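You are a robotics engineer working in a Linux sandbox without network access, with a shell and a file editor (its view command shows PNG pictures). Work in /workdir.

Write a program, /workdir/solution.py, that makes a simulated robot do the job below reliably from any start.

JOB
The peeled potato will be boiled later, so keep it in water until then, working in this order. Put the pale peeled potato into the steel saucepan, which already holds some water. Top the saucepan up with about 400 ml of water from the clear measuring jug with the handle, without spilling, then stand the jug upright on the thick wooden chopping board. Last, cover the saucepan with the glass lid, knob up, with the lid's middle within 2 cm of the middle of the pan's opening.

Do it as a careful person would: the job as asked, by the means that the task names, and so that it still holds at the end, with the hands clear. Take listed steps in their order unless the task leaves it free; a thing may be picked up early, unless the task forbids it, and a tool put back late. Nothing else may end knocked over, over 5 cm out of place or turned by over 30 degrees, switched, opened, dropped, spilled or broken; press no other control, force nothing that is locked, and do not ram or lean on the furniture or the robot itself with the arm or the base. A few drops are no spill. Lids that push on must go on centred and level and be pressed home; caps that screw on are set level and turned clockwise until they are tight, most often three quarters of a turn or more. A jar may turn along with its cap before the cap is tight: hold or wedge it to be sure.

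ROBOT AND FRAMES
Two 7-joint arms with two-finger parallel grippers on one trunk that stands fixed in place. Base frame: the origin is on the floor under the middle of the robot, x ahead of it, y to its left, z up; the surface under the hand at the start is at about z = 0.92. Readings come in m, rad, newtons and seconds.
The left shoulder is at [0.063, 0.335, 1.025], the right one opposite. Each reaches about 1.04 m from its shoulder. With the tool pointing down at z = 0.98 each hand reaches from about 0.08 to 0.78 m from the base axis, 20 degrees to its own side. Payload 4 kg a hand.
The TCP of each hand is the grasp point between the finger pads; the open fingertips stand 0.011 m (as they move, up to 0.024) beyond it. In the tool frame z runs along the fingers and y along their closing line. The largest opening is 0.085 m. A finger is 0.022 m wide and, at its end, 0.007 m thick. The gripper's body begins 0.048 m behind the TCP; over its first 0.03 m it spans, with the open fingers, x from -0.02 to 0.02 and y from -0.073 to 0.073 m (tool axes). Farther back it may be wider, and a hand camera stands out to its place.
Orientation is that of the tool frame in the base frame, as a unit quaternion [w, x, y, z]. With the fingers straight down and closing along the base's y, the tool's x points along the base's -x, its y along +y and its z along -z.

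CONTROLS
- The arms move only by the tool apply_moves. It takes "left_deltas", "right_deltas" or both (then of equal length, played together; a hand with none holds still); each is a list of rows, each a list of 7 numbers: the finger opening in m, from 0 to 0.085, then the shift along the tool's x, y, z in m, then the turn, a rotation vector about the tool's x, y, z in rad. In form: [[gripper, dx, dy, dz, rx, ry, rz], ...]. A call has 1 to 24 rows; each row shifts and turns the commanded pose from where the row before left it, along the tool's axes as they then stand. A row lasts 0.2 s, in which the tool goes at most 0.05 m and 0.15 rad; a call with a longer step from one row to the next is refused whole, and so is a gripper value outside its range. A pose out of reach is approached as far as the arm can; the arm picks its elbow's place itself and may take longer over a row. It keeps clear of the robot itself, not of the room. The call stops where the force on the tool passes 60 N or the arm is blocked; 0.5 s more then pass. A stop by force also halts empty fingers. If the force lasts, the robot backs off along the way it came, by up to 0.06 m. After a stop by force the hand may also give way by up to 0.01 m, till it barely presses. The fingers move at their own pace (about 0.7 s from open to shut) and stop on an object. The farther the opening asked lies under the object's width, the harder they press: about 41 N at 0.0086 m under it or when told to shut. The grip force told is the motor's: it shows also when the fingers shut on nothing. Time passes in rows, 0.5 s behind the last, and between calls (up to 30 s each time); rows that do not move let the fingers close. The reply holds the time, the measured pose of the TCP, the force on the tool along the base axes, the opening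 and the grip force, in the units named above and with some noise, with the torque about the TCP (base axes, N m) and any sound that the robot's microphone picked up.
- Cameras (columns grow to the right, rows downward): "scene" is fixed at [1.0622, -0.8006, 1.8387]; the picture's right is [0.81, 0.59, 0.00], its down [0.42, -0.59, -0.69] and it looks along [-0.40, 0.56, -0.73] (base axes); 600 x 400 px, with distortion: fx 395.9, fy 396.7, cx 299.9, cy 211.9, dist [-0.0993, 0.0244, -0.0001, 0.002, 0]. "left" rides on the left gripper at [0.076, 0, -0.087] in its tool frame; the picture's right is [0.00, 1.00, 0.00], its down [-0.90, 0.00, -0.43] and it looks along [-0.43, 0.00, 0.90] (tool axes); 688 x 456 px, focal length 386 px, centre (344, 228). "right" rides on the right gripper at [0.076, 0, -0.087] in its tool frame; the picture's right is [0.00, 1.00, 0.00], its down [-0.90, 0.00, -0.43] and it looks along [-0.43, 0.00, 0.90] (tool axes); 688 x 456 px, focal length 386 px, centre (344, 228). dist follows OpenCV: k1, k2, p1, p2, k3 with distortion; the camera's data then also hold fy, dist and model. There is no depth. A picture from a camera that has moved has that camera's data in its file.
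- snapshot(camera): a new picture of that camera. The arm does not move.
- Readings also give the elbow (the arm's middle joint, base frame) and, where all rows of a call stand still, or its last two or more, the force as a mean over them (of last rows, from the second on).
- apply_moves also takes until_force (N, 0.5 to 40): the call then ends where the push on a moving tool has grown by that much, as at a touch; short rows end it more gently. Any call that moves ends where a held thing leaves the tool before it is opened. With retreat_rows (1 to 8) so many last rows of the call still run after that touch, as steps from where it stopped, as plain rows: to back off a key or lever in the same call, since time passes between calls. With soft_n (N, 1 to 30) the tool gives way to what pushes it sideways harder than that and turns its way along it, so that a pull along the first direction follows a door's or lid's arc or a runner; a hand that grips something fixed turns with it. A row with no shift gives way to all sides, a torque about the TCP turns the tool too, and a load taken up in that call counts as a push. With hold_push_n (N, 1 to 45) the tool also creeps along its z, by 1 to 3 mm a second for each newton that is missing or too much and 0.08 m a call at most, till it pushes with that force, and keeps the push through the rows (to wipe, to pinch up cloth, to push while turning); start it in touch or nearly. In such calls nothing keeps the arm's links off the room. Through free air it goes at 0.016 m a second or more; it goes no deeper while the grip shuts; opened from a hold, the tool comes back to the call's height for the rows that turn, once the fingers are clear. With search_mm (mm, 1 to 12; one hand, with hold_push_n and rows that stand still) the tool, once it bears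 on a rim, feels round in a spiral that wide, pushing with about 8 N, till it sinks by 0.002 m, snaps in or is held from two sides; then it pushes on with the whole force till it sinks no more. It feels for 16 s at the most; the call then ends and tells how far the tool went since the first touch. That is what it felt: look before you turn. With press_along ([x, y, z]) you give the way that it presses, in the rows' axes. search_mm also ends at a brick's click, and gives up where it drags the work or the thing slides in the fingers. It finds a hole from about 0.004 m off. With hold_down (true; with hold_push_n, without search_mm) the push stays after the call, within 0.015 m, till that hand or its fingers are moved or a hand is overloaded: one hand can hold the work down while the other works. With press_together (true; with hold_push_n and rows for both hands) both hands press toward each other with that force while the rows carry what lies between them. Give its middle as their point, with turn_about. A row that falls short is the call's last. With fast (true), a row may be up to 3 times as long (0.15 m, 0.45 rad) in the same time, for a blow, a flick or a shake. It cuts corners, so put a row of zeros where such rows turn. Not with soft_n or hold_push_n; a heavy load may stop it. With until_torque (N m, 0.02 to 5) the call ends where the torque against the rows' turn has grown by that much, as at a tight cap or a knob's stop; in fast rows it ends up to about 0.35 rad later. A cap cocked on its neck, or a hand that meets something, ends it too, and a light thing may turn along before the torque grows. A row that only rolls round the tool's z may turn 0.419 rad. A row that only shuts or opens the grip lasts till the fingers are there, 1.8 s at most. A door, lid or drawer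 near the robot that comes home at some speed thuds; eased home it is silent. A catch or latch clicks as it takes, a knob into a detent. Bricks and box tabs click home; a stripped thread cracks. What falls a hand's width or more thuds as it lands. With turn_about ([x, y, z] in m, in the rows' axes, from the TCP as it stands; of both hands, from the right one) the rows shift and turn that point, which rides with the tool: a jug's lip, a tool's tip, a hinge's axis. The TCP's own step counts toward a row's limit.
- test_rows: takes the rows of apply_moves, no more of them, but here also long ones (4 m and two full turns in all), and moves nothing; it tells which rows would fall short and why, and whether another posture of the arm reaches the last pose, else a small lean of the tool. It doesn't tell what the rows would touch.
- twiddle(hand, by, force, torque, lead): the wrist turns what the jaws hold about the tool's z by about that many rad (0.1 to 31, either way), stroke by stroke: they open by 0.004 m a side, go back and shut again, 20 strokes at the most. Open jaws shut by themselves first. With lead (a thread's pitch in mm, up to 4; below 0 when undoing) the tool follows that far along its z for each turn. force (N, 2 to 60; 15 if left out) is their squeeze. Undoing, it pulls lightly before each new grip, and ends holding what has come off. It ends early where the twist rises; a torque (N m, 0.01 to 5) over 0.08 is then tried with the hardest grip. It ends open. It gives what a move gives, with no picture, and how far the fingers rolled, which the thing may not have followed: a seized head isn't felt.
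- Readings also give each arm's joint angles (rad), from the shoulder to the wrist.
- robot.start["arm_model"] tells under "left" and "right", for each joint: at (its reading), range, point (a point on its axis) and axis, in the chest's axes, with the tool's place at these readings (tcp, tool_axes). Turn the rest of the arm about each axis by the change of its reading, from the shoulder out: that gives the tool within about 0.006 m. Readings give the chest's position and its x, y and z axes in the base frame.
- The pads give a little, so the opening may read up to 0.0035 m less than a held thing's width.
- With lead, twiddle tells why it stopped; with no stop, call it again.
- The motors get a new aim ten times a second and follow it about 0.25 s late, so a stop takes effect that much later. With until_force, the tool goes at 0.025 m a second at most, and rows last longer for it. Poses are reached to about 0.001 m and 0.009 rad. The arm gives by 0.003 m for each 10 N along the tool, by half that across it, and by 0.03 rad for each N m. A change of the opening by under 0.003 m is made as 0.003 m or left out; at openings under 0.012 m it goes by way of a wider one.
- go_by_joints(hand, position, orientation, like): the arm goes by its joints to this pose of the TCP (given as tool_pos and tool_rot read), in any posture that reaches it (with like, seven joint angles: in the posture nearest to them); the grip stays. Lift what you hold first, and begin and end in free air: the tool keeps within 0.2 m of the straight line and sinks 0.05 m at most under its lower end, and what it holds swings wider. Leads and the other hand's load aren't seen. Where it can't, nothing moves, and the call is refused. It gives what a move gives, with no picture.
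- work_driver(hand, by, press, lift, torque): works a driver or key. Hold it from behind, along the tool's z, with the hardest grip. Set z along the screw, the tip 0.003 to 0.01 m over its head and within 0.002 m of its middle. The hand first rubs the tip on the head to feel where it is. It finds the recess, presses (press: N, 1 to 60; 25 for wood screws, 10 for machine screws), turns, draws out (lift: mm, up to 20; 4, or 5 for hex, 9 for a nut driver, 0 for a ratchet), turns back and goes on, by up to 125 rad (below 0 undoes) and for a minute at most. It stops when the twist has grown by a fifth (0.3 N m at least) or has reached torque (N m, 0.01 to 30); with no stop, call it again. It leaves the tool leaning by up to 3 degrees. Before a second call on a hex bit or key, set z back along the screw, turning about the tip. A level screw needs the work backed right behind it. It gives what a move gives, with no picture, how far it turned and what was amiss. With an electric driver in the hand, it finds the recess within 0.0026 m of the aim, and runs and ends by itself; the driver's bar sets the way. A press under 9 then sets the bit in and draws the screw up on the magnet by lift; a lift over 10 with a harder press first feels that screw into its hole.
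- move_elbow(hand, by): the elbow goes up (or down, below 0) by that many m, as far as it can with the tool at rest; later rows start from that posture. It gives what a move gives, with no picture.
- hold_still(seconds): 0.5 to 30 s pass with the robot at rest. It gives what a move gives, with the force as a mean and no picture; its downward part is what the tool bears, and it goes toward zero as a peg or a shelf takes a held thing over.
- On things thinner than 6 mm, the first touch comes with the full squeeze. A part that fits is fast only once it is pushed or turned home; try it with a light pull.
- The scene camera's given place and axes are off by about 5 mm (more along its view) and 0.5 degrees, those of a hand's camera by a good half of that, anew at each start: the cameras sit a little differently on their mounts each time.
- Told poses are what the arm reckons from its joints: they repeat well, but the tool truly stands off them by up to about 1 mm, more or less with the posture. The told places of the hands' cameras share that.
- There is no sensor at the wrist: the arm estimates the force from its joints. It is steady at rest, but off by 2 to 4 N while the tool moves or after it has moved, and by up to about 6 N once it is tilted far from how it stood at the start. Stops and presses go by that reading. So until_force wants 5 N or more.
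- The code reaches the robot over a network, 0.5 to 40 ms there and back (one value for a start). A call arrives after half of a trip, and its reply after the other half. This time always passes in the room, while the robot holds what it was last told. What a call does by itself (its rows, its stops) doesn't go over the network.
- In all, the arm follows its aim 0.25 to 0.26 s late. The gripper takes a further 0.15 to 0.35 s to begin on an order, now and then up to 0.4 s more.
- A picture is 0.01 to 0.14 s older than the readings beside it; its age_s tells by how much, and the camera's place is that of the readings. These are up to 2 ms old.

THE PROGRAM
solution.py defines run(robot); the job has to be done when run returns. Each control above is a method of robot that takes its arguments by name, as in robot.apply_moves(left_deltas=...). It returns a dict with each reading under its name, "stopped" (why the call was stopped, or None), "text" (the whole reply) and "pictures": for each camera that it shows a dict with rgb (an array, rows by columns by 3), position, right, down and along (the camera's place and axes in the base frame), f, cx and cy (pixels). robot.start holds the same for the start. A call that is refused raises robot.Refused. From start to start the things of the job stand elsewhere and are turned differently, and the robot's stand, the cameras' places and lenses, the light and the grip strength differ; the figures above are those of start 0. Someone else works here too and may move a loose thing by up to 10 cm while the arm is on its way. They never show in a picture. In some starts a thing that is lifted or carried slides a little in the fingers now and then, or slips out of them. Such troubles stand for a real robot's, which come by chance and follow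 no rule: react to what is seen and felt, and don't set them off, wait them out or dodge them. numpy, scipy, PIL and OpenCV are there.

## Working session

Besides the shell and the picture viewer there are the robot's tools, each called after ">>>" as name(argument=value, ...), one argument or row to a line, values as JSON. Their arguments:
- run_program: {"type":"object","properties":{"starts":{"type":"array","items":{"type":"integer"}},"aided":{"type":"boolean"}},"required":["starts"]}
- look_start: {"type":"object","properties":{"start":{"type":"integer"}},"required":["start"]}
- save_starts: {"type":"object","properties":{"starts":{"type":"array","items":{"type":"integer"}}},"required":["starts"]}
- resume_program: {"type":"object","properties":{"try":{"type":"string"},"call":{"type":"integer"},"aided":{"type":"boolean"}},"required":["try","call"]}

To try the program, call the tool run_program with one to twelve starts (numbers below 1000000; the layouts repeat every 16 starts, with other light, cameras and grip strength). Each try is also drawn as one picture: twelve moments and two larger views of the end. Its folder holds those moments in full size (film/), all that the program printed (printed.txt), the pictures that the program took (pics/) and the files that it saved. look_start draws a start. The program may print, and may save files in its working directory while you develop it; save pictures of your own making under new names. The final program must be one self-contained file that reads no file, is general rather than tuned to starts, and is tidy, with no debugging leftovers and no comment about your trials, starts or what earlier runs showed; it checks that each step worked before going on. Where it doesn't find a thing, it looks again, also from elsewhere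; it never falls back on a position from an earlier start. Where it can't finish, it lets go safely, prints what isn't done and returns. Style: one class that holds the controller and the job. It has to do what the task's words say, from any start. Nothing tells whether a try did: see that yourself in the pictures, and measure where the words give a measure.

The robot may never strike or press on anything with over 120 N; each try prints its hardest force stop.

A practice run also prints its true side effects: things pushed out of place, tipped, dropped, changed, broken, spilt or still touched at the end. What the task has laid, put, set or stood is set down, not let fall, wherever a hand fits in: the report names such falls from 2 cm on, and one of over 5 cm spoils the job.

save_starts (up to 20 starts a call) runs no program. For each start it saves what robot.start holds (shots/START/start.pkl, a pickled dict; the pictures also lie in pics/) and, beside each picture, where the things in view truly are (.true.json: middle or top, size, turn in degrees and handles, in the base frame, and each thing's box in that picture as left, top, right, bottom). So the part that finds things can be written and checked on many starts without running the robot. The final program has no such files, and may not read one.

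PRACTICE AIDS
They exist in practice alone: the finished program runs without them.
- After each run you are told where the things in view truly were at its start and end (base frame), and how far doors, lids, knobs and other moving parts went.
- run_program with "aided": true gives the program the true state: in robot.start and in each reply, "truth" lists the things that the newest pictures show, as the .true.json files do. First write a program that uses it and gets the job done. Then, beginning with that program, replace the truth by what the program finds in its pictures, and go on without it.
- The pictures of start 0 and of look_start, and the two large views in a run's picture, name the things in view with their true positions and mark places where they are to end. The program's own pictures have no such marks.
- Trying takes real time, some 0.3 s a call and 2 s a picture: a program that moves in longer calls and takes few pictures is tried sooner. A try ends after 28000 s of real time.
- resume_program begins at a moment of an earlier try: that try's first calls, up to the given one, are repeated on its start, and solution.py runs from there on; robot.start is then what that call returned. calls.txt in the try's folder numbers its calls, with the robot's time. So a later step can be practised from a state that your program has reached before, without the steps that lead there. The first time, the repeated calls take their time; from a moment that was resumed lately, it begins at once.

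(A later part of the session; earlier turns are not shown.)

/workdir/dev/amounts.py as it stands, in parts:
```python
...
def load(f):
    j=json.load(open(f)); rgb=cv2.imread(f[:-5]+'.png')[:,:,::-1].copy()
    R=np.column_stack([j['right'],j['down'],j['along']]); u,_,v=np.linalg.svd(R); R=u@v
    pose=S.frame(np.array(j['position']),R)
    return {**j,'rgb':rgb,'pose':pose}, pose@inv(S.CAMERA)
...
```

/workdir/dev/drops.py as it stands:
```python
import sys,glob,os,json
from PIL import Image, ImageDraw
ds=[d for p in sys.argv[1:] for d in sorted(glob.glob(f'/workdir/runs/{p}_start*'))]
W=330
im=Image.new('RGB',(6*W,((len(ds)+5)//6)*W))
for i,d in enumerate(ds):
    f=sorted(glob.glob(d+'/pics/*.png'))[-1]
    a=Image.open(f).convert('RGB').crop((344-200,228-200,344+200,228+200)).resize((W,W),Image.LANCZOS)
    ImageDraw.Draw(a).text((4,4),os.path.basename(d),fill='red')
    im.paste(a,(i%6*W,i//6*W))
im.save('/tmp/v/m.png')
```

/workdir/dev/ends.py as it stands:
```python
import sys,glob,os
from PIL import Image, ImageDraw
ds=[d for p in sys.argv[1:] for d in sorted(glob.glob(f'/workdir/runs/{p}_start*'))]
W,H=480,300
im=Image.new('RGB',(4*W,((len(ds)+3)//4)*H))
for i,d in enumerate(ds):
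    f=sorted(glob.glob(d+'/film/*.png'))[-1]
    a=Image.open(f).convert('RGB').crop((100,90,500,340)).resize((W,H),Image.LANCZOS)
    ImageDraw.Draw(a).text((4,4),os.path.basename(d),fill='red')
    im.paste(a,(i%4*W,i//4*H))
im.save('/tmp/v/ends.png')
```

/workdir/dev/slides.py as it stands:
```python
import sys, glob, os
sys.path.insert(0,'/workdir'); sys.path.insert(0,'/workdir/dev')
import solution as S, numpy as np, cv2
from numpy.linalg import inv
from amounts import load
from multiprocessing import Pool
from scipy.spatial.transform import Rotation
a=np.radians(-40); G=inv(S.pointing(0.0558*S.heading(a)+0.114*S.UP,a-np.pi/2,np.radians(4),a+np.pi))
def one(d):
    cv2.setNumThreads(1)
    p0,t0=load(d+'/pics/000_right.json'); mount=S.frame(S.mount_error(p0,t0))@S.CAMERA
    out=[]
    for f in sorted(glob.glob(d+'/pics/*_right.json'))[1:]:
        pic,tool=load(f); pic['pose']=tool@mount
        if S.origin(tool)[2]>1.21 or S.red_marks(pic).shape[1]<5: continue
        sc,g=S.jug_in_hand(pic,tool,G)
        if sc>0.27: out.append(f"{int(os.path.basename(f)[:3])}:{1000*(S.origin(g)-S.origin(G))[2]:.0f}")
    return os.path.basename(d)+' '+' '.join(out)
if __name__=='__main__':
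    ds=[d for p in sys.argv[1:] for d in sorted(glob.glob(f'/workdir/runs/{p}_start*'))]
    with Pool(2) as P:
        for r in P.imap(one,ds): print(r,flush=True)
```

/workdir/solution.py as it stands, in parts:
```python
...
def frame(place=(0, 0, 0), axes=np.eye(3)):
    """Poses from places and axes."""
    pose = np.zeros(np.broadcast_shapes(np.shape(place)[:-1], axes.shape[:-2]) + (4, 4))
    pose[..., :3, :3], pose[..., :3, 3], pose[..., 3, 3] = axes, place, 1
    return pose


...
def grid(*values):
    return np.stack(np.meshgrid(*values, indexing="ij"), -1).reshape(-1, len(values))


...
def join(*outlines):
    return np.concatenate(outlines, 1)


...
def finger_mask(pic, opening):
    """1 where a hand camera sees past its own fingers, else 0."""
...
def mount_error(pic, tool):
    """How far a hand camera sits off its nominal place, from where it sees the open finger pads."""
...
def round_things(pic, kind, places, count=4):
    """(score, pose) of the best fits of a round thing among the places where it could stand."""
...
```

```bash
cd /workdir && python dev/amounts.py 030; python dev/ends.py 030; python dev/drops.py 030; python dev/slides.py 030; ls runs/030_start3015 runs/030_start3015/film; cat runs/030_start3015/printed.txt; grep -rl '"potato"' shots/*/ 2>/dev/null | head
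```

```text
030_start3012  048:table 494  056:table 490  112:board 42  max tool tilt 70 mount [-2.5  3.3 -1.6]
030_start3013  048:table 473  054:table 1110  057:table 473  112:board 27  max tool tilt 77 mount [ 1.3  2.7 -0. ]
030_start3014  046:table 535  055:table 535  110:board 104  max tool tilt 70 mount [-0.1  1.9 -4.3]
030_start3015  049:table 517  058:table 517  113:board 62  max tool tilt 69 mount [-3.3 -0.7  4.3]
030_start3016  049:table 545  058:table 540  112:board 115  max tool tilt 68 mount [-1.5 -2.7 -1.2]
030_start3017  046:table 577  055:table 577  109:board 146  max tool tilt 65 mount [ 2.2 -0.9  0.2]
030_start3018  047:table 582  056:table 582  111:board 138  max tool tilt 64 mount [-0.7  0.2 -2.2]
030_start3019  048:table 568  057:table 568  110:board 123  max tool tilt 65 mount [1.3 1.7 5.1]
030_start3020  046:table 464  055:table 464  109:board 19  max tool tilt 82 mount [-1.2  0.   2.1]
030_start3021  048:table 521  057:table 521  113:board 100  max tool tilt 67 mount [ 1.4  1.8 -3.2]
030_start3022  048:table 481  057:table 481  110:board 38  max tool tilt 72 mount [0.4 0.1 0.2]
030_start3023  047:table 549  056:table 545  109:board 108  max tool tilt 66 mount [-1.6 -1.5 -0.3]
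030_start3012 59:72 61:69 65:1 68:1 75:4 79:-0 81:2 86:2 95:-0 102:-0
030_start3013 62:65 66:1 69:-2 74:1 78:5 80:2 83:5 85:7 94:13 101:10
030_start3014 57:73 60:57 64:-2 67:-1 72:0 76:9 78:9 81:8 83:8 86:-2 93:-3 99:-2
030_start3015 60:73 63:60 67:3 70:-0 77:2 81:2 83:2 86:3 88:4 90:1 97:4 104:2
030_start3016 62:66 66:0 70:-2 75:2 79:4 81:5 84:4 86:3 89:5 95:7 102:3
030_start3017 57:72 60:60 64:0 67:1 74:2 78:1 80:3 83:2 85:2 87:2 94:4 100:3
030_start3018 59:77 61:62 65:4 68:-0 76:-1 80:1 82:3 87:2 89:2 96:2 102:1
030_start3019 61:62 65:2 69:2 76:3 79:2 82:3 84:0 86:2 89:2 95:5 101:1
030_start3020 57:66 60:61 64:1 67:-1 72:-1 76:-1 78:-2 81:-2 83:-2 86:-1 92:-1 98:-3
030_start3021 61:62 65:3 69:2 76:-1 79:4 82:1 85:3 87:-0 89:1 96:1 103:3
030_start3022 59:73 61:64 65:2 69:2 75:2 78:1 81:3 83:3 86:3 88:3 95:0 101:1
030_start3023 58:74 61:63 65:5 68:4 73:2 77:2 79:3 84:2 87:1 93:1 99:0
runs/030_start3015:
calls.txt
film
film.png
pics
printed.txt
solution.py

runs/030_start3015/film:
00_0s.png
01_22s.png
02_33s.png
03_55s.png
04_74s.png
05_92s.png
06_112s.png
07_133s.png
08_160s.png
09_191s.png
10_214s.png
11_240s.png
Trouble (cover the saucepan): the lid is not seen where it was
Done.
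```

View /workdir/runs/030_start3015/film.png

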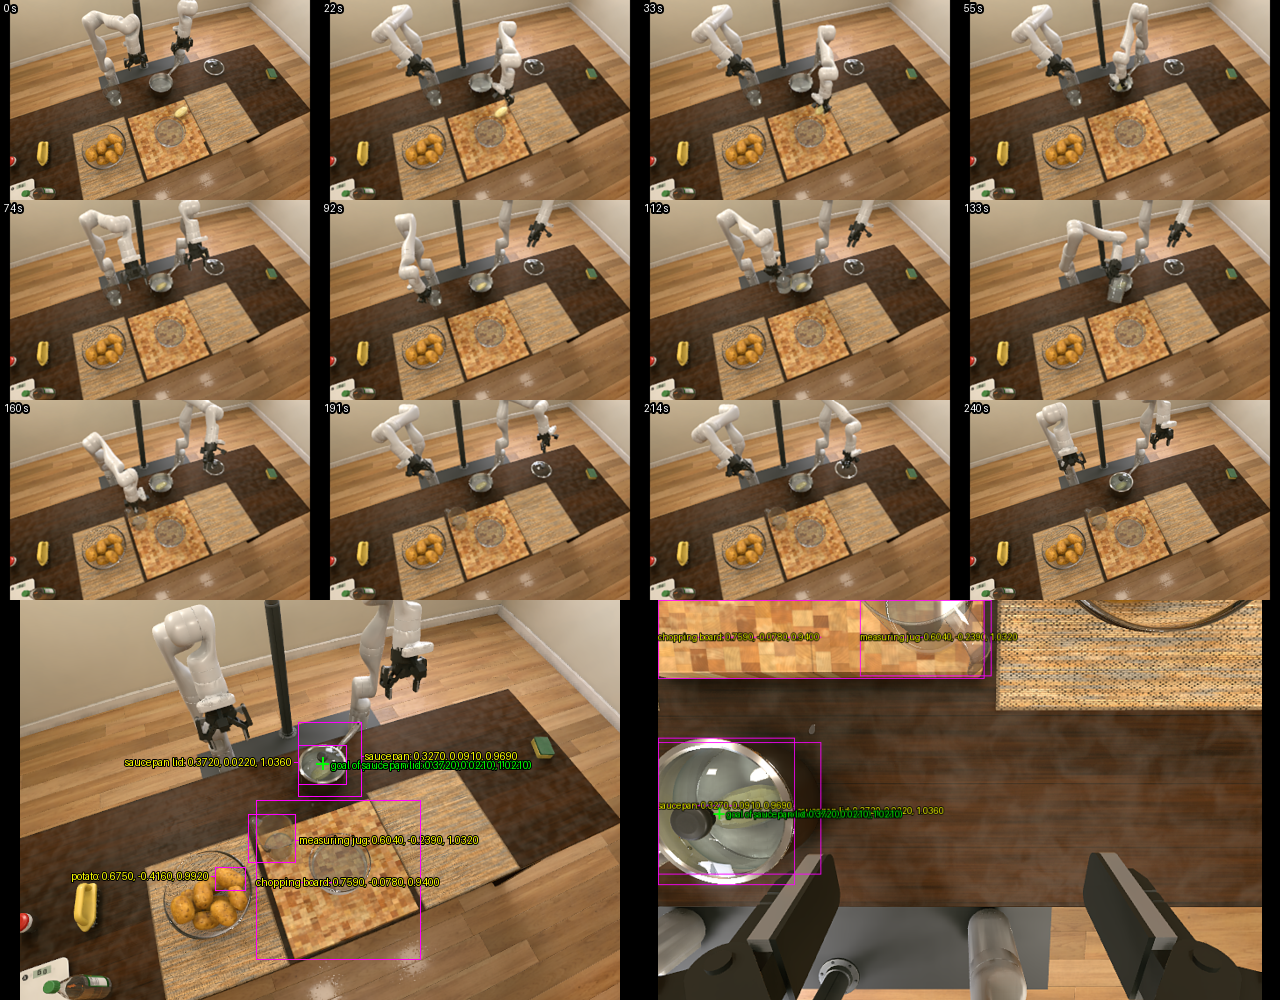

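```bash
cd /workdir && python - <<'E'
from PIL import Image
import glob
fs=sorted(glob.glob('runs/030_start3015/film/*.png'))
sel=[fs[i] for i in (0,5,7,8,9,11)]
print(Image.open(fs[0]).size)
im=Image.new('RGB',(3*600,2*520))
for i,f in enumerate(sel):
    im.paste(Image.open(f).convert('RGB').crop((140,200,290,330)).resize((600,520),Image.LANCZOS),(i%3*600,i//3*520))
im.save('/tmp/v/p.png')
E
```

```text
(640, 400)
```

View /tmp/v/p.png

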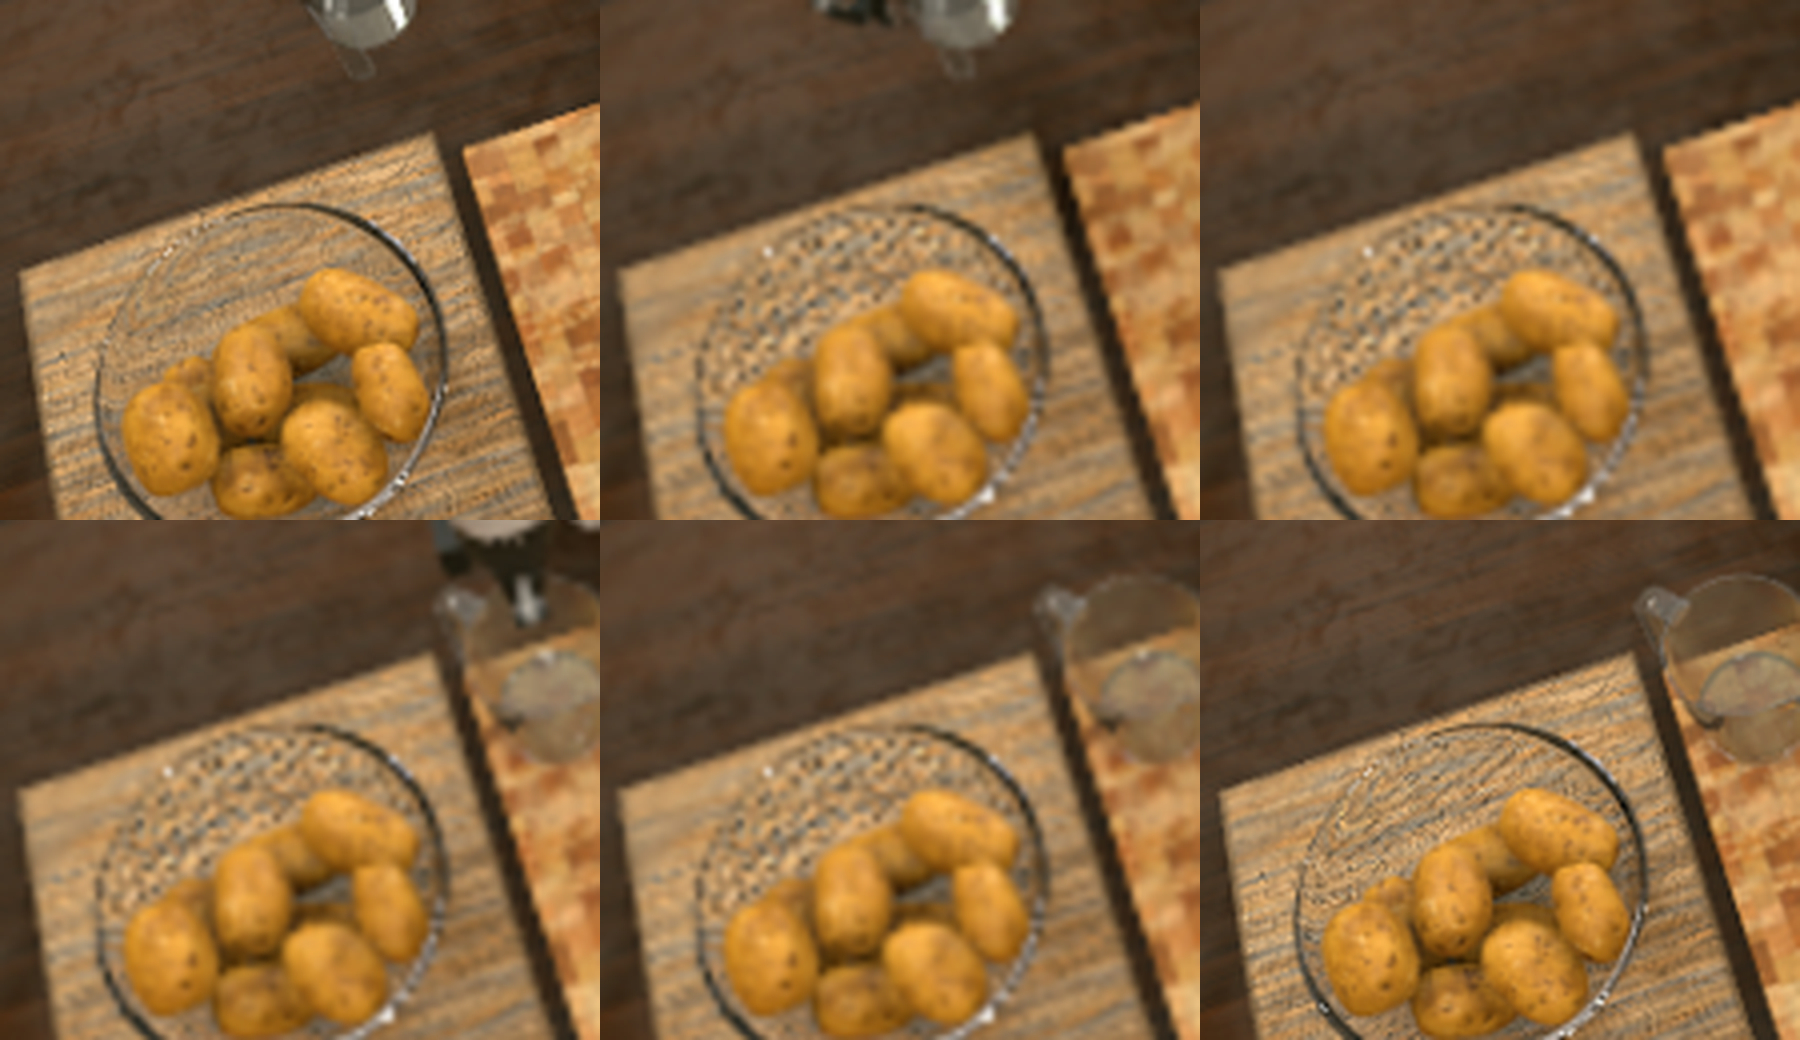

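View /tmp/v/m.png

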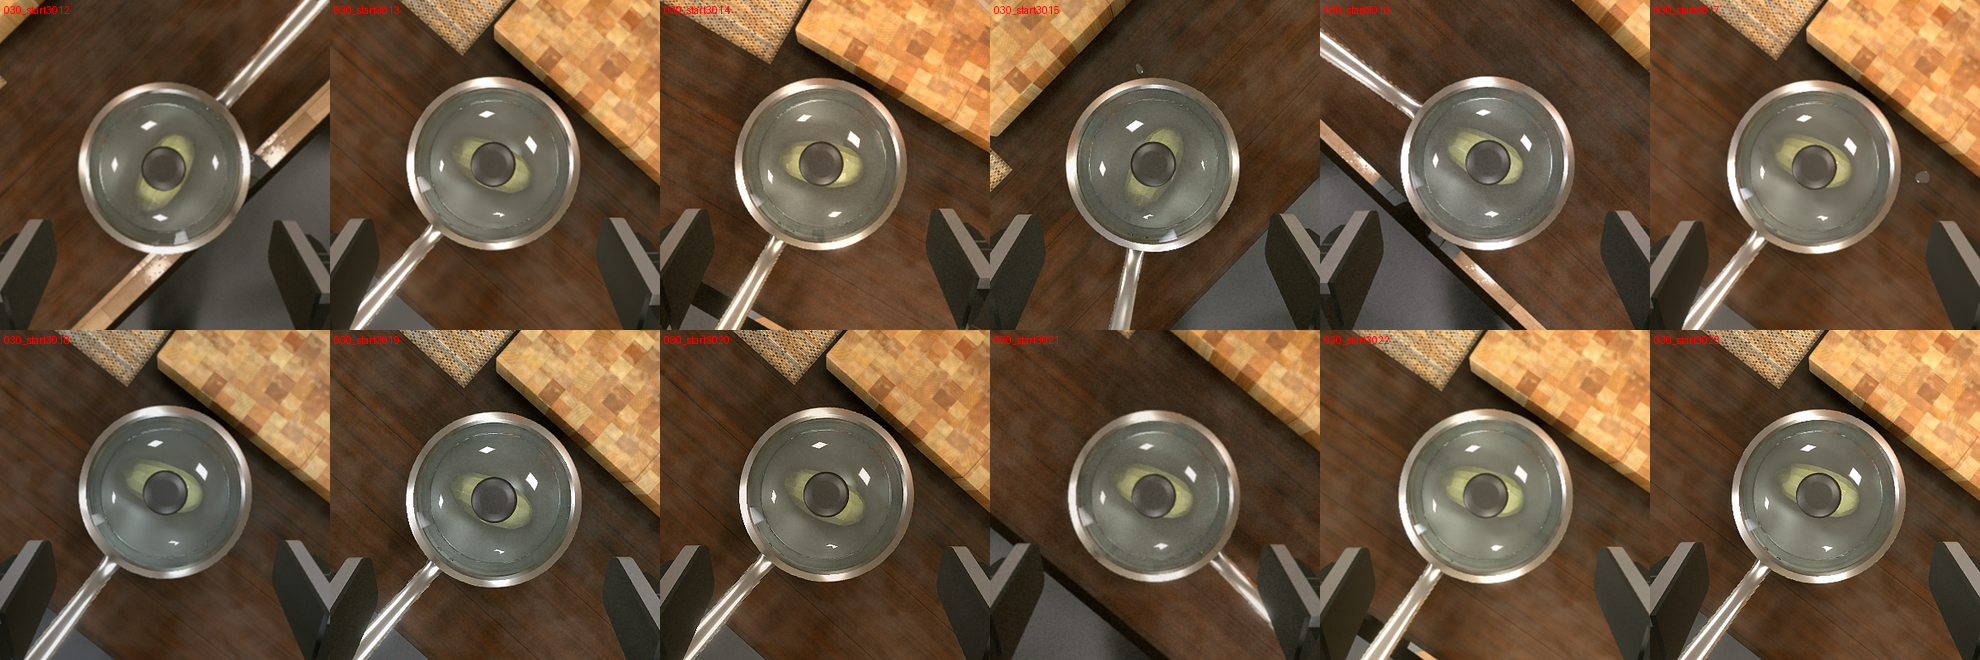

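```bash
cd /workdir && cat > dev/lids.py <<'E'
"""python dev/lids.py RUN : where the lid shows in the hand pictures late in each try"""
import sys, glob, os
sys.path.insert(0,'/workdir'); sys.path.insert(0,'/workdir/dev')
import solution as S, numpy as np, cv2
from amounts import load
from multiprocessing import Pool
def one(d):
    cv2.setNumThreads(1)
    if 'cover the' not in open(d+'/printed.txt').read(): return None
    p0,t0=load(d+'/pics/000_left.json'); mount=S.frame(S.mount_error(p0,t0))@S.CAMERA
    out=[]
    pl=S.grid(np.arange(0.15,0.65,.004),np.arange(0.05,0.7,.004),0.92)
    for f in sorted(glob.glob(d+'/pics/*_left.json'))[1:]:
        if int(os.path.basename(f)[:3])<95: continue
        pic,tool=load(f); pic['pose']=tool@mount; pic['clear']=S.finger_mask(pic,0.085)
        r=S.round_things(pic,'lid',pl)
        if not r: continue
        sc,P=max(r,key=lambda i:i[0])
        if sc>0.5: out.append(f"{int(os.path.basename(f)[:3])}:({P[0,3]:.3f},{P[1,3]:.3f})z{tool[2,3]:.2f}")
    return os.path.basename(d)+' '+' '.join(out)
if __name__=='__main__':
    ds=[d for p in sys.argv[1:] for d in sorted(glob.glob(f'/workdir/runs/{p}_start*'))]
    with Pool(4) as P:
        for r in P.imap(one,ds):
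            if r: print(r,flush=True)
E
python dev/lids.py 029 030; sed -n 100,140p runs/029_start3008/calls.txt | cut -c1-220
```

```text
029_start3003 112:(0.355,0.222)z1.15 117:(0.355,0.222)z1.15 119:(0.355,0.222)z1.09 121:(0.365,0.282)z1.01 127:(0.365,0.282)z1.15 129:(0.365,0.283)z1.15 134:(0.365,0.283)z1.15 136:(0.365,0.282)z1.09 138:(0.365,0.282)z1.01 142:(0.365,0.282)z0.98
029_start3005 114:(0.368,0.454)z1.15 118:(0.368,0.454)z1.15 121:(0.368,0.455)z1.09 123:(0.367,0.520)z1.01 129:(0.365,0.552)z1.15 131:(0.365,0.552)z1.15 135:(0.365,0.552)z1.15 137:(0.365,0.553)z1.09 140:(0.365,0.552)z1.01 143:(0.366,0.553)z0.98
029_start3008 111:(0.406,0.336)z1.15 116:(0.406,0.336)z1.15 118:(0.406,0.336)z1.09 120:(0.406,0.335)z1.01 124:(0.406,0.335)z0.98 133:(0.407,0.335)z1.15 138:(0.407,0.335)z1.15 140:(0.407,0.335)z1.09 142:(0.407,0.335)z1.01 145:(0.408,0.335)z0.98
030_start3015 116:(0.325,0.532)z1.15 120:(0.325,0.532)z1.15 122:(0.325,0.531)z1.09 125:(0.371,0.579)z1.01 130:(0.371,0.580)z1.15 133:(0.371,0.580)z1.15 137:(0.371,0.580)z1.15 139:(0.371,0.580)z1.09 142:(0.371,0.580)z1.01 145:(0.372,0.579)z0.98
030_start3016 114:(0.369,0.498)z1.15 119:(0.369,0.498)z1.15 121:(0.369,0.498)z1.08 123:(0.396,0.551)z1.01 129:(0.397,0.551)z1.15 131:(0.396,0.551)z1.15 136:(0.396,0.551)z1.15 138:(0.396,0.551)z1.09 140:(0.397,0.552)z1.01 143:(0.396,0.552)z0.98
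030_start3017 111:(0.359,0.336)z1.15 116:(0.359,0.336)z1.15 118:(0.359,0.336)z1.09 120:(0.380,0.286)z1.01 126:(0.379,0.286)z1.15 128:(0.380,0.286)z1.15 133:(0.379,0.286)z1.15 135:(0.380,0.286)z1.09 137:(0.380,0.285)z1.01 140:(0.381,0.285)z0.98
030_start3019 112:(0.355,0.221)z1.15 117:(0.355,0.220)z1.15 119:(0.355,0.221)z1.09 121:(0.341,0.315)z1.01 127:(0.340,0.315)z1.15 129:(0.340,0.315)z1.15 134:(0.340,0.316)z1.15 136:(0.340,0.315)z1.09 138:(0.341,0.315)z1.01 142:(0.341,0.315)z0.98
030_start3021 115:(0.370,0.454)z1.15 119:(0.370,0.454)z1.15 122:(0.370,0.454)z1.09 124:(0.406,0.388)z1.01 130:(0.410,0.379)z1.15 132:(0.410,0.379)z1.15 136:(0.410,0.379)z1.15 138:(0.410,0.379)z1.09 141:(0.410,0.379)z1.01 144:(0.410,0.380)z0.98
100 179.8 s apply_moves
101 179.8 s snapshot
102 181.9 s apply_moves
103 184.2 s apply_moves
104 184.9 s apply_moves
105 187.6 s apply_moves
106 189.3 s apply_moves
107 191.9 s apply_moves
108 194.2 s apply_moves
109 194.2 s snapshot
110 197.2 s apply_moves
111 197.2 s snapshot
112 200.2 s apply_moves
113 200.2 s snapshot
114 201.8 s apply_moves
115 201.8 s snapshot
116 203.4 s apply_moves
117 203.4 s snapshot
118 204.2 s apply_moves
119 206.9 s apply_moves
120 206.9 s snapshot
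121 209.0 s apply_moves
122 211.6 s apply_moves
123 211.6 s snapshot
124 216.8 s apply_moves
125 221.9 s apply_moves
126 221.9 s snapshot
127 223.3 s apply_moves
128 223.3 s snapshot
129 227.1 s apply_moves
130 229.1 s apply_moves
131 229.8 s apply_moves
132 230.9 s apply_moves
133 233.0 s apply_moves
134 234.1 s apply_moves
135 237.1 s apply_moves
136 237.1 s snapshot
137 238.0 s apply_moves
138 240.3 s apply_moves
```

>>> run_program(
  starts=[77024,77025,77026,77027,77028,77029,77030,77031,77032,77033,77034,77035],
)

```text
start 77024: the program ran to its end; ended at 216 s after 119 calls; force stops 0; side effects: none; picture: runs/031_start77024/film.png
truly, at the start (base frame, m): peeled potato middle [0.74, 0.019, 0.982], turned -71.0 degrees; saucepan middle [0.437, -0.02, 0.969], turned 180.0 degrees; measuring jug middle [0.429, -0.452, 0.992], turned -21.0 degrees; chopping board middle [0.859, -0.128, 0.94], turned -90.0 degrees; saucepan lid middle [0.405, 0.335, 0.949], turned 148.0 degrees
truly, at the end (base frame, m): saucepan middle [0.437, -0.02, 0.969], turned 180.0 degrees; measuring jug middle [0.702, -0.287, 1.032], turned -120.0 degrees; chopping board middle [0.859, -0.128, 0.94], turned -90.0 degrees; saucepan lid middle [0.52, -0.02, 1.035], turned 115.0 degrees
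Done.

start 77025: the program ran to its end; ended at 232 s after 136 calls; force stops 0; side effects: none; picture: runs/031_start77025/film.png
truly, at the start (base frame, m): peeled potato middle [0.69, 0.069, 0.982], turned -71.0 degrees; saucepan middle [0.387, 0.03, 0.969], turned 180.0 degrees; measuring jug middle [0.413, -0.283, 0.992], turned -39.0 degrees; chopping board middle [0.809, -0.078, 0.94], turned -90.0 degrees; saucepan lid middle [0.343, 0.293, 0.949], turned -46.0 degrees
truly, at the end (base frame, m): saucepan middle [0.387, 0.03, 0.969], turned 180.0 degrees; measuring jug middle [0.659, -0.232, 1.032], turned -123.0 degrees; chopping board middle [0.809, -0.078, 0.94], turned -90.0 degrees; saucepan lid middle [0.47, 0.031, 1.036], turned -69.0 degrees
Trouble (cover the saucepan): the lid is not seen where it was
Done.

start 77026: the program ran to its end; ended at 203 s after 119 calls; force stops 0; side effects: none; picture: runs/031_start77026/film.png
truly, at the start (base frame, m): peeled potato middle [0.69, 0.069, 0.982], turned -71.0 degrees; saucepan middle [0.387, 0.03, 0.969], turned 180.0 degrees; measuring jug middle [0.419, -0.319, 0.992], turned 64.0 degrees; chopping board middle [0.809, -0.078, 0.94], turned -90.0 degrees; saucepan lid middle [0.327, 0.25, 0.949], turned -7.0 degrees
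truly, at the end (base frame, m): saucepan middle [0.387, 0.03, 0.969], turned 180.0 degrees; measuring jug middle [0.661, -0.242, 1.032], turned -123.0 degrees; chopping board middle [0.809, -0.078, 0.94], turned -90.0 degrees; saucepan lid middle [0.47, 0.029, 1.035], turned -26.0 degrees
Done.

start 77027: the program ran to its end; ended at 218 s after 122 calls; force stops 0; side effects: none; picture: runs/031_start77027/film.png
truly, at the start (base frame, m): peeled potato middle [0.69, 0.019, 0.982], turned -71.0 degrees; saucepan middle [0.371, 0.171, 0.969], turned 84.0 degrees; measuring jug middle [0.368, -0.288, 0.992], turned 26.0 degrees; chopping board middle [0.809, -0.128, 0.94], turned -90.0 degrees; saucepan lid middle [0.354, 0.469, 0.949], turned -93.0 degrees
truly, at the end (base frame, m): saucepan middle [0.371, 0.171, 0.969], turned 84.0 degrees; measuring jug middle [0.657, -0.282, 1.032], turned -123.0 degrees; chopping board middle [0.809, -0.128, 0.94], turned -90.0 degrees; saucepan lid middle [0.363, 0.089, 1.035], turned -157.0 degrees
Done.

start 77028: the program ran to its end; ended at 215 s after 121 calls; force stops 0; side effects: none; picture: runs/031_start77028/film.png
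truly, at the start (base frame, m): peeled potato middle [0.69, 0.069, 0.982], turned -71.0 degrees; saucepan middle [0.326, 0.002, 0.969], turned -86.0 degrees; measuring jug middle [0.327, -0.388, 0.992], turned 102.0 degrees; chopping board middle [0.809, -0.078, 0.94], turned -90.0 degrees; saucepan lid middle [0.372, 0.386, 0.949], turned -64.0 degrees
truly, at the end (base frame, m): saucepan middle [0.326, 0.002, 0.969], turned -86.0 degrees; measuring jug middle [0.656, -0.232, 1.032], turned -122.0 degrees; chopping board middle [0.809, -0.078, 0.94], turned -90.0 degrees; saucepan lid middle [0.321, 0.086, 1.036], turned -118.0 degrees
Done.

start 77029: the program ran to its end; ended at 235 s after 138 calls; force stops 0; side effects: none; picture: runs/031_start77029/film.png
truly, at the start (base frame, m): peeled potato middle [0.64, 0.019, 0.982], turned -71.0 degrees; saucepan middle [0.337, -0.02, 0.969], turned 180.0 degrees; measuring jug middle [0.379, -0.238, 0.992], turned -94.0 degrees; chopping board middle [0.759, -0.128, 0.94], turned -90.0 degrees; saucepan lid middle [0.386, 0.33, 0.949], turned 92.0 degrees
truly, at the end (base frame, m): saucepan middle [0.337, -0.02, 0.969], turned 180.0 degrees; measuring jug middle [0.606, -0.279, 1.032], turned -142.0 degrees; chopping board middle [0.759, -0.128, 0.94], turned -90.0 degrees; saucepan lid middle [0.42, -0.02, 1.035], turned 47.0 degrees
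Done.

start 77030: the program ran to its end; ended at 214 s after 120 calls; force stops 0; side effects: none; picture: runs/031_start77030/film.png
truly, at the start (base frame, m): peeled potato middle [0.74, -0.031, 0.982], turned -71.0 degrees; saucepan middle [0.437, -0.07, 0.969], turned 180.0 degrees; measuring jug middle [0.42, -0.323, 0.992], turned -84.0 degrees; chopping board middle [0.86, -0.178, 0.94], turned -90.0 degrees; saucepan lid middle [0.454, 0.32, 0.949], turned 159.0 degrees
truly, at the end (base frame, m): saucepan middle [0.437, -0.07, 0.969], turned -180.0 degrees; measuring jug middle [0.709, -0.327, 1.032], turned -120.0 degrees; chopping board middle [0.86, -0.178, 0.94], turned -90.0 degrees; saucepan lid middle [0.519, -0.069, 1.036], turned 120.0 degrees
Done.

start 77031: the program ran to its end; ended at 223 s after 123 calls; force stops 0; side effects: none; picture: runs/031_start77031/film.png
truly, at the start (base frame, m): peeled potato middle [0.64, 0.069, 0.982], turned -71.0 degrees; saucepan middle [0.327, 0.091, 0.969], turned 122.0 degrees; measuring jug middle [0.362, -0.348, 0.992], turned -11.0 degrees; chopping board middle [0.759, -0.078, 0.94], turned -90.0 degrees; saucepan lid middle [0.327, 0.531, 0.949], turned 102.0 degrees
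truly, at the end (base frame, m): saucepan middle [0.327, 0.091, 0.969], turned 122.0 degrees; measuring jug middle [0.605, -0.238, 1.032], turned -141.0 degrees; chopping board middle [0.759, -0.078, 0.94], turned -90.0 degrees; saucepan lid middle [0.371, 0.022, 1.036], turned 18.0 degrees; potato middle [0.675, -0.416, 0.992], turned -134.0 degrees
Done.

start 77032: the program ran to its end; ended at 215 s after 122 calls; force stops 0; side effects: none; picture: runs/031_start77032/film.png
truly, at the start (base frame, m): peeled potato middle [0.69, 0.019, 0.982], turned -71.0 degrees; saucepan middle [0.35, 0.025, 0.969], turned 97.0 degrees; measuring jug middle [0.439, -0.432, 0.992], turned 140.0 degrees; chopping board middle [0.809, -0.128, 0.94], turned -90.0 degrees; saucepan lid middle [0.368, 0.499, 0.949], turned 160.0 degrees
truly, at the end (base frame, m): saucepan middle [0.35, 0.025, 0.969], turned 97.0 degrees; measuring jug middle [0.656, -0.284, 1.032], turned -122.0 degrees; chopping board middle [0.809, -0.128, 0.94], turned -90.0 degrees; saucepan lid middle [0.361, -0.058, 1.035], turned 78.0 degrees
Done.

start 77033: the program ran to its end; ended at 221 s after 120 calls; force stops 0; side effects: none; picture: runs/031_start77033/film.png
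truly, at the start (base frame, m): peeled potato middle [0.69, 0.019, 0.982], turned -71.0 degrees; saucepan middle [0.387, -0.02, 0.969], turned 180.0 degrees; measuring jug middle [0.431, -0.437, 0.992], turned -14.0 degrees; chopping board middle [0.809, -0.128, 0.94], turned -90.0 degrees; saucepan lid middle [0.36, 0.336, 0.949], turned 161.0 degrees
truly, at the end (base frame, m): saucepan middle [0.387, -0.02, 0.969], turned 180.0 degrees; measuring jug middle [0.659, -0.291, 1.032], turned -122.0 degrees; chopping board middle [0.809, -0.128, 0.94], turned -90.0 degrees; saucepan lid middle [0.471, -0.021, 1.035], turned 119.0 degrees
Done.

start 77034: the program ran to its end; ended at 218 s after 120 calls; force stops 0; side effects: none; picture: runs/031_start77034/film.png
truly, at the start (base frame, m): peeled potato middle [0.69, 0.019, 0.982], turned -71.0 degrees; saucepan middle [0.387, -0.02, 0.969], turned 180.0 degrees; measuring jug middle [0.398, -0.413, 0.992], turned -48.0 degrees; chopping board middle [0.81, -0.128, 0.94], turned -90.0 degrees; saucepan lid middle [0.38, 0.262, 0.949], turned 116.0 degrees
truly, at the end (base frame, m): saucepan middle [0.387, -0.02, 0.969], turned 180.0 degrees; measuring jug middle [0.66, -0.281, 1.032], turned -122.0 degrees; chopping board middle [0.81, -0.128, 0.94], turned -90.0 degrees; saucepan lid middle [0.47, -0.021, 1.035], turned 88.0 degrees
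Done.

start 77035: the program ran to its end; ended at 232 s after 134 calls; force stops 0; side effects: none; picture: runs/031_start77035/film.png
truly, at the start (base frame, m): peeled potato middle [0.64, 0.019, 0.982], turned -71.0 degrees; saucepan middle [0.337, -0.02, 0.969], turned 180.0 degrees; measuring jug middle [0.325, -0.266, 0.992], turned 124.0 degrees; chopping board middle [0.759, -0.128, 0.94], turned -90.0 degrees; saucepan lid middle [0.356, 0.22, 0.949], turned -75.0 degrees
truly, at the end (base frame, m): saucepan middle [0.337, -0.02, 0.969], turned 180.0 degrees; measuring jug middle [0.607, -0.283, 1.032], turned -141.0 degrees; chopping board middle [0.759, -0.128, 0.94], turned -90.0 degrees; saucepan lid middle [0.419, -0.02, 1.035], turned -109.0 degrees
Trouble (cover the saucepan): the lid is not seen where it was
Done.
```

```bash
cd /workdir && python dev/amounts.py 031; python dev/ends.py 031; python dev/drops.py 031; python dev/slides.py 031; sed -i "s/    if 'cover the' not in open(d+'\/printed.txt').read(): return None/    if len(open(d+'\/calls.txt').readlines())<130: return None/" dev/lids.py; python dev/lids.py 031; ls runs/031_start77029/pics/*.png | xargs -n1 basename | tr '\n' ' '
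```

```text
031_start77024  047:table 473  056:table 477  110:board 19  max tool tilt 73 mount [-0.8  1.3  6.5]
031_start77025  046:table 485  055:table 485  111:board 38  max tool tilt 73 mount [-0.8 -2.2 -3.4]
031_start77026  046:table 587  055:table 587  109:board 154  max tool tilt 64 mount [-1.  -0.8 -4.2]
031_start77027  050:table 531  058:table 535  113:board 112  max tool tilt 67 mount [-5.2 -0.2  3.9]
031_start77028  049:table 549  057:table 549  112:board 96  max tool tilt 66 mount [-0.1 -2.7 -3.9]
031_start77029  070:table 477  079:table 481  131:board 23  max tool tilt 73 mount [ 2.9  0.7 -0.5]
031_start77030  045:table 1110  049:table 481  055:table 1110  058:table 477  111:board 35  max tool tilt 72 mount [-1.3 -0.2  1.1]
031_start77031  048:table 535  058:table 540  114:board 92  max tool tilt 67 mount [ 1.6 -0.1  5.4]
031_start77032  045:table 1090  049:table 582  058:table 577  112:board 146  max tool tilt 64 mount [ 1.  -3.   0.7]
031_start77033  047:table 468  056:table 468  111:board 19  max tool tilt 74 mount [ 1.3  2.2 -4.3]
031_start77034  046:table 498  055:table 503  110:board 54  max tool tilt 70 mount [ 4.1  1.  -3.4]
031_start77035  042:table 1010  046:table 468  055:table 468  110:board 19  max tool tilt 73 mount [ 4.  -1.8 -0.2]
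031_start77024 61:67 65:2 68:-2 75:3 78:3 83:5 86:3 88:3 95:4 101:8
031_start77025 59:69 61:62 65:-2 68:2 76:10 80:15 82:15 85:16 87:15 89:16 96:16 102:13
031_start77026 57:72 59:53 63:-1 67:0 74:2 78:4 80:2 83:1 85:2 87:2 94:1 100:1
031_start77027 63:55 67:-0 70:3 77:7 80:6 83:8 85:7 87:7 90:9 96:9 103:7
031_start77028 62:59 66:2 69:3 76:3 79:2 82:3 84:2 86:-0 89:3 95:3 102:3
031_start77029 84:66 88:1 91:8 96:11 100:10 102:10 105:10 107:9 109:12 116:11 121:13
031_start77030 60:72 63:70 67:-0 70:1 75:2 79:-1 81:1 84:1 86:1 89:-0 95:0 101:2
031_start77031 61:74 63:65 67:3 70:0 77:-0 80:2 83:-1 86:1 88:1 90:1 97:1 104:3
031_start77032 62:60 66:-0 70:3 75:3 79:2 81:3 84:1 86:2 88:3 95:0 102:3
031_start77033 58:67 61:63 65:2 68:1 75:8 80:7 82:8 85:8 87:11 89:10 96:11 102:10
031_start77034 58:71 60:62 64:8 67:0 75:3 79:4 81:3 84:2 86:1 88:3 95:7 101:10
031_start77035 57:71 59:67 63:7 67:1 74:-1 78:1 80:2 83:1 85:2 88:1 94:0 100:-0
031_start77025 113:(0.343,0.293)z1.15 118:(0.344,0.293)z1.15 120:(0.343,0.293)z1.09 122:(0.390,0.248)z1.01 128:(0.390,0.249)z1.15 130:(0.391,0.249)z1.15 135:(0.391,0.248)z1.15 137:(0.391,0.248)z1.09 139:(0.391,0.248)z1.01 142:(0.391,0.248)z0.98
031_start77029 95:(0.386,0.328)z1.27 99:(0.386,0.328)z1.27 133:(0.385,0.329)z1.15 137:(0.385,0.329)z1.15 140:(0.386,0.329)z1.09 142:(0.386,0.328)z1.01 145:(0.387,0.328)z0.98
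031_start77035 112:(0.357,0.220)z1.15 117:(0.358,0.220)z1.15 119:(0.358,0.220)z1.09 121:(0.347,0.283)z1.01 127:(0.347,0.283)z1.15 129:(0.347,0.284)z1.15 134:(0.347,0.283)z1.15 136:(0.347,0.284)z1.08 138:(0.347,0.283)z1.01 141:(0.346,0.284)z0.98
000_left.png 000_right.png 000_scene.png 004_left.png 005_right.png 007_left.png 008_right.png 011_right.png 013_left.png 016_right.png 018_left.png 019_right.png 021_left.png 022_right.png 026_left.png 029_left.png 030_right.png 032_left.png 033_right.png 036_left.png 038_left.png 040_left.png 044_left.png 051_right.png 059_right.png 066_right.png 068_right.png 070_right.png 073_left.png 074_right.png 076_right.png 079_right.png 081_right.png 084_right.png 088_right.png 091_right.png 095_left.png 096_right.png 099_left.png 100_right.png 102_right.png 105_right.png 107_right.png 109_right.png 116_right.png 118_left.png 120_left.png 121_right.png 131_right.png 133_left.png 135_right.png 137_left.png 140_left.png 142_left.png 145_left.png 148_left.png 152_left.png 154_right.png 163_right.png 
```

View /workdir/runs/031_start77029/film.png

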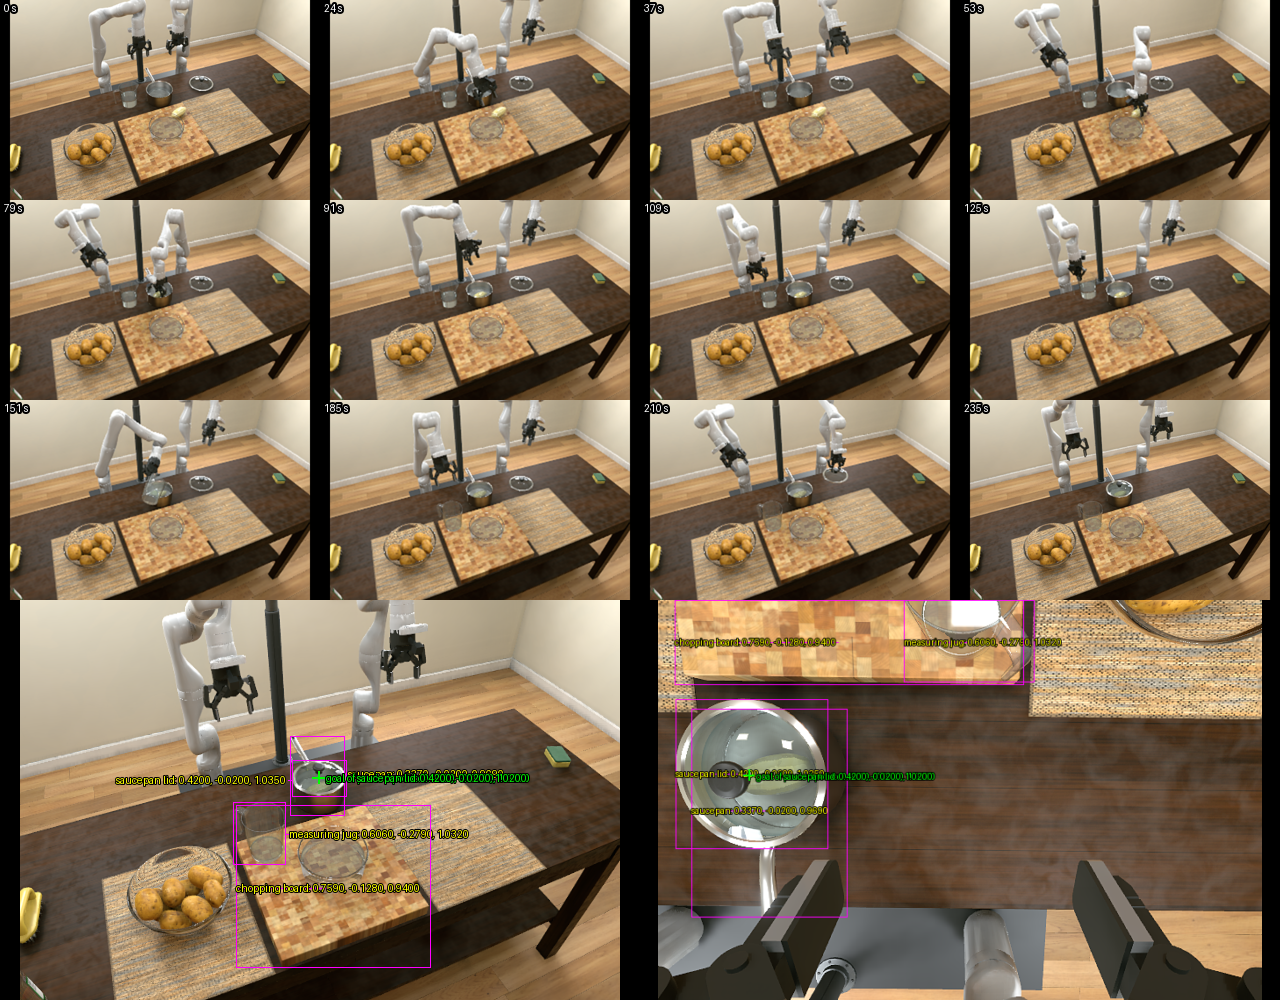

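```bash
cd /workdir && cat dev/show.py; python dev/show.py runs/031_start77029 4 0.7 4 5 7 8 11 13 16 18 19 21 22 26 29 30 32 33; ls -la /tmp/v/*.png | tail -20
```

```text
import sys,glob
from PIL import Image, ImageDraw
d,cols,scale=sys.argv[1],int(sys.argv[2]),float(sys.argv[3])
fs=[glob.glob(f'/workdir/runs/{d}/pics/{int(n):03d}_*.png')[0] for n in sys.argv[4:]]
W,H=int(688*scale),int(456*scale)
im=Image.new('RGB',(W*cols,H*((len(fs)+cols-1)//cols)))
for i,f in enumerate(fs):
    a=Image.open(f).convert('RGB').resize((W,H),Image.LANCZOS); ImageDraw.Draw(a).text((4,4),f[14:],fill='red'); im.paste(a,(i%cols*W,i//cols*H))
im.save('/tmp/v/m.png')
-rw-r--r-- 1 agent agent 1687169 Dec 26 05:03 /tmp/v/a.png
-rw-r--r-- 1 agent agent 2484723 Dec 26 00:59 /tmp/v/b.png
-rw-r--r-- 1 agent agent 2572502 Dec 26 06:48 /tmp/v/ends.png
-rw-r--r-- 1 agent agent 2023413 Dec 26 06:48 /tmp/v/m.png
-rw-r--r-- 1 agent agent 1474837 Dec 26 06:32 /tmp/v/p.pngTraceback (most recent call last):
  File "/workdir/dev/show.py", line 4, in <module>
    fs=[glob.glob(f'/workdir/runs/{d}/pics/{int(n):03d}_*.png')[0] for n in sys.argv[4:]]
        ~~~~~~~~~~~~~~~~~~~~~~~~~~~~~~~~~~~~~~~~~~~~~~~~~~~~~~~^^^
IndexError: list index out of range
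```

```bash
cd /workdir && cp /tmp/v/m.png /tmp/v/tops031.png; python dev/show.py 031_start77029 4 0.7 4 5 7 8 11 13 16 18 19 21 22 26 29 30 32 33
```

```text
(no output)
```

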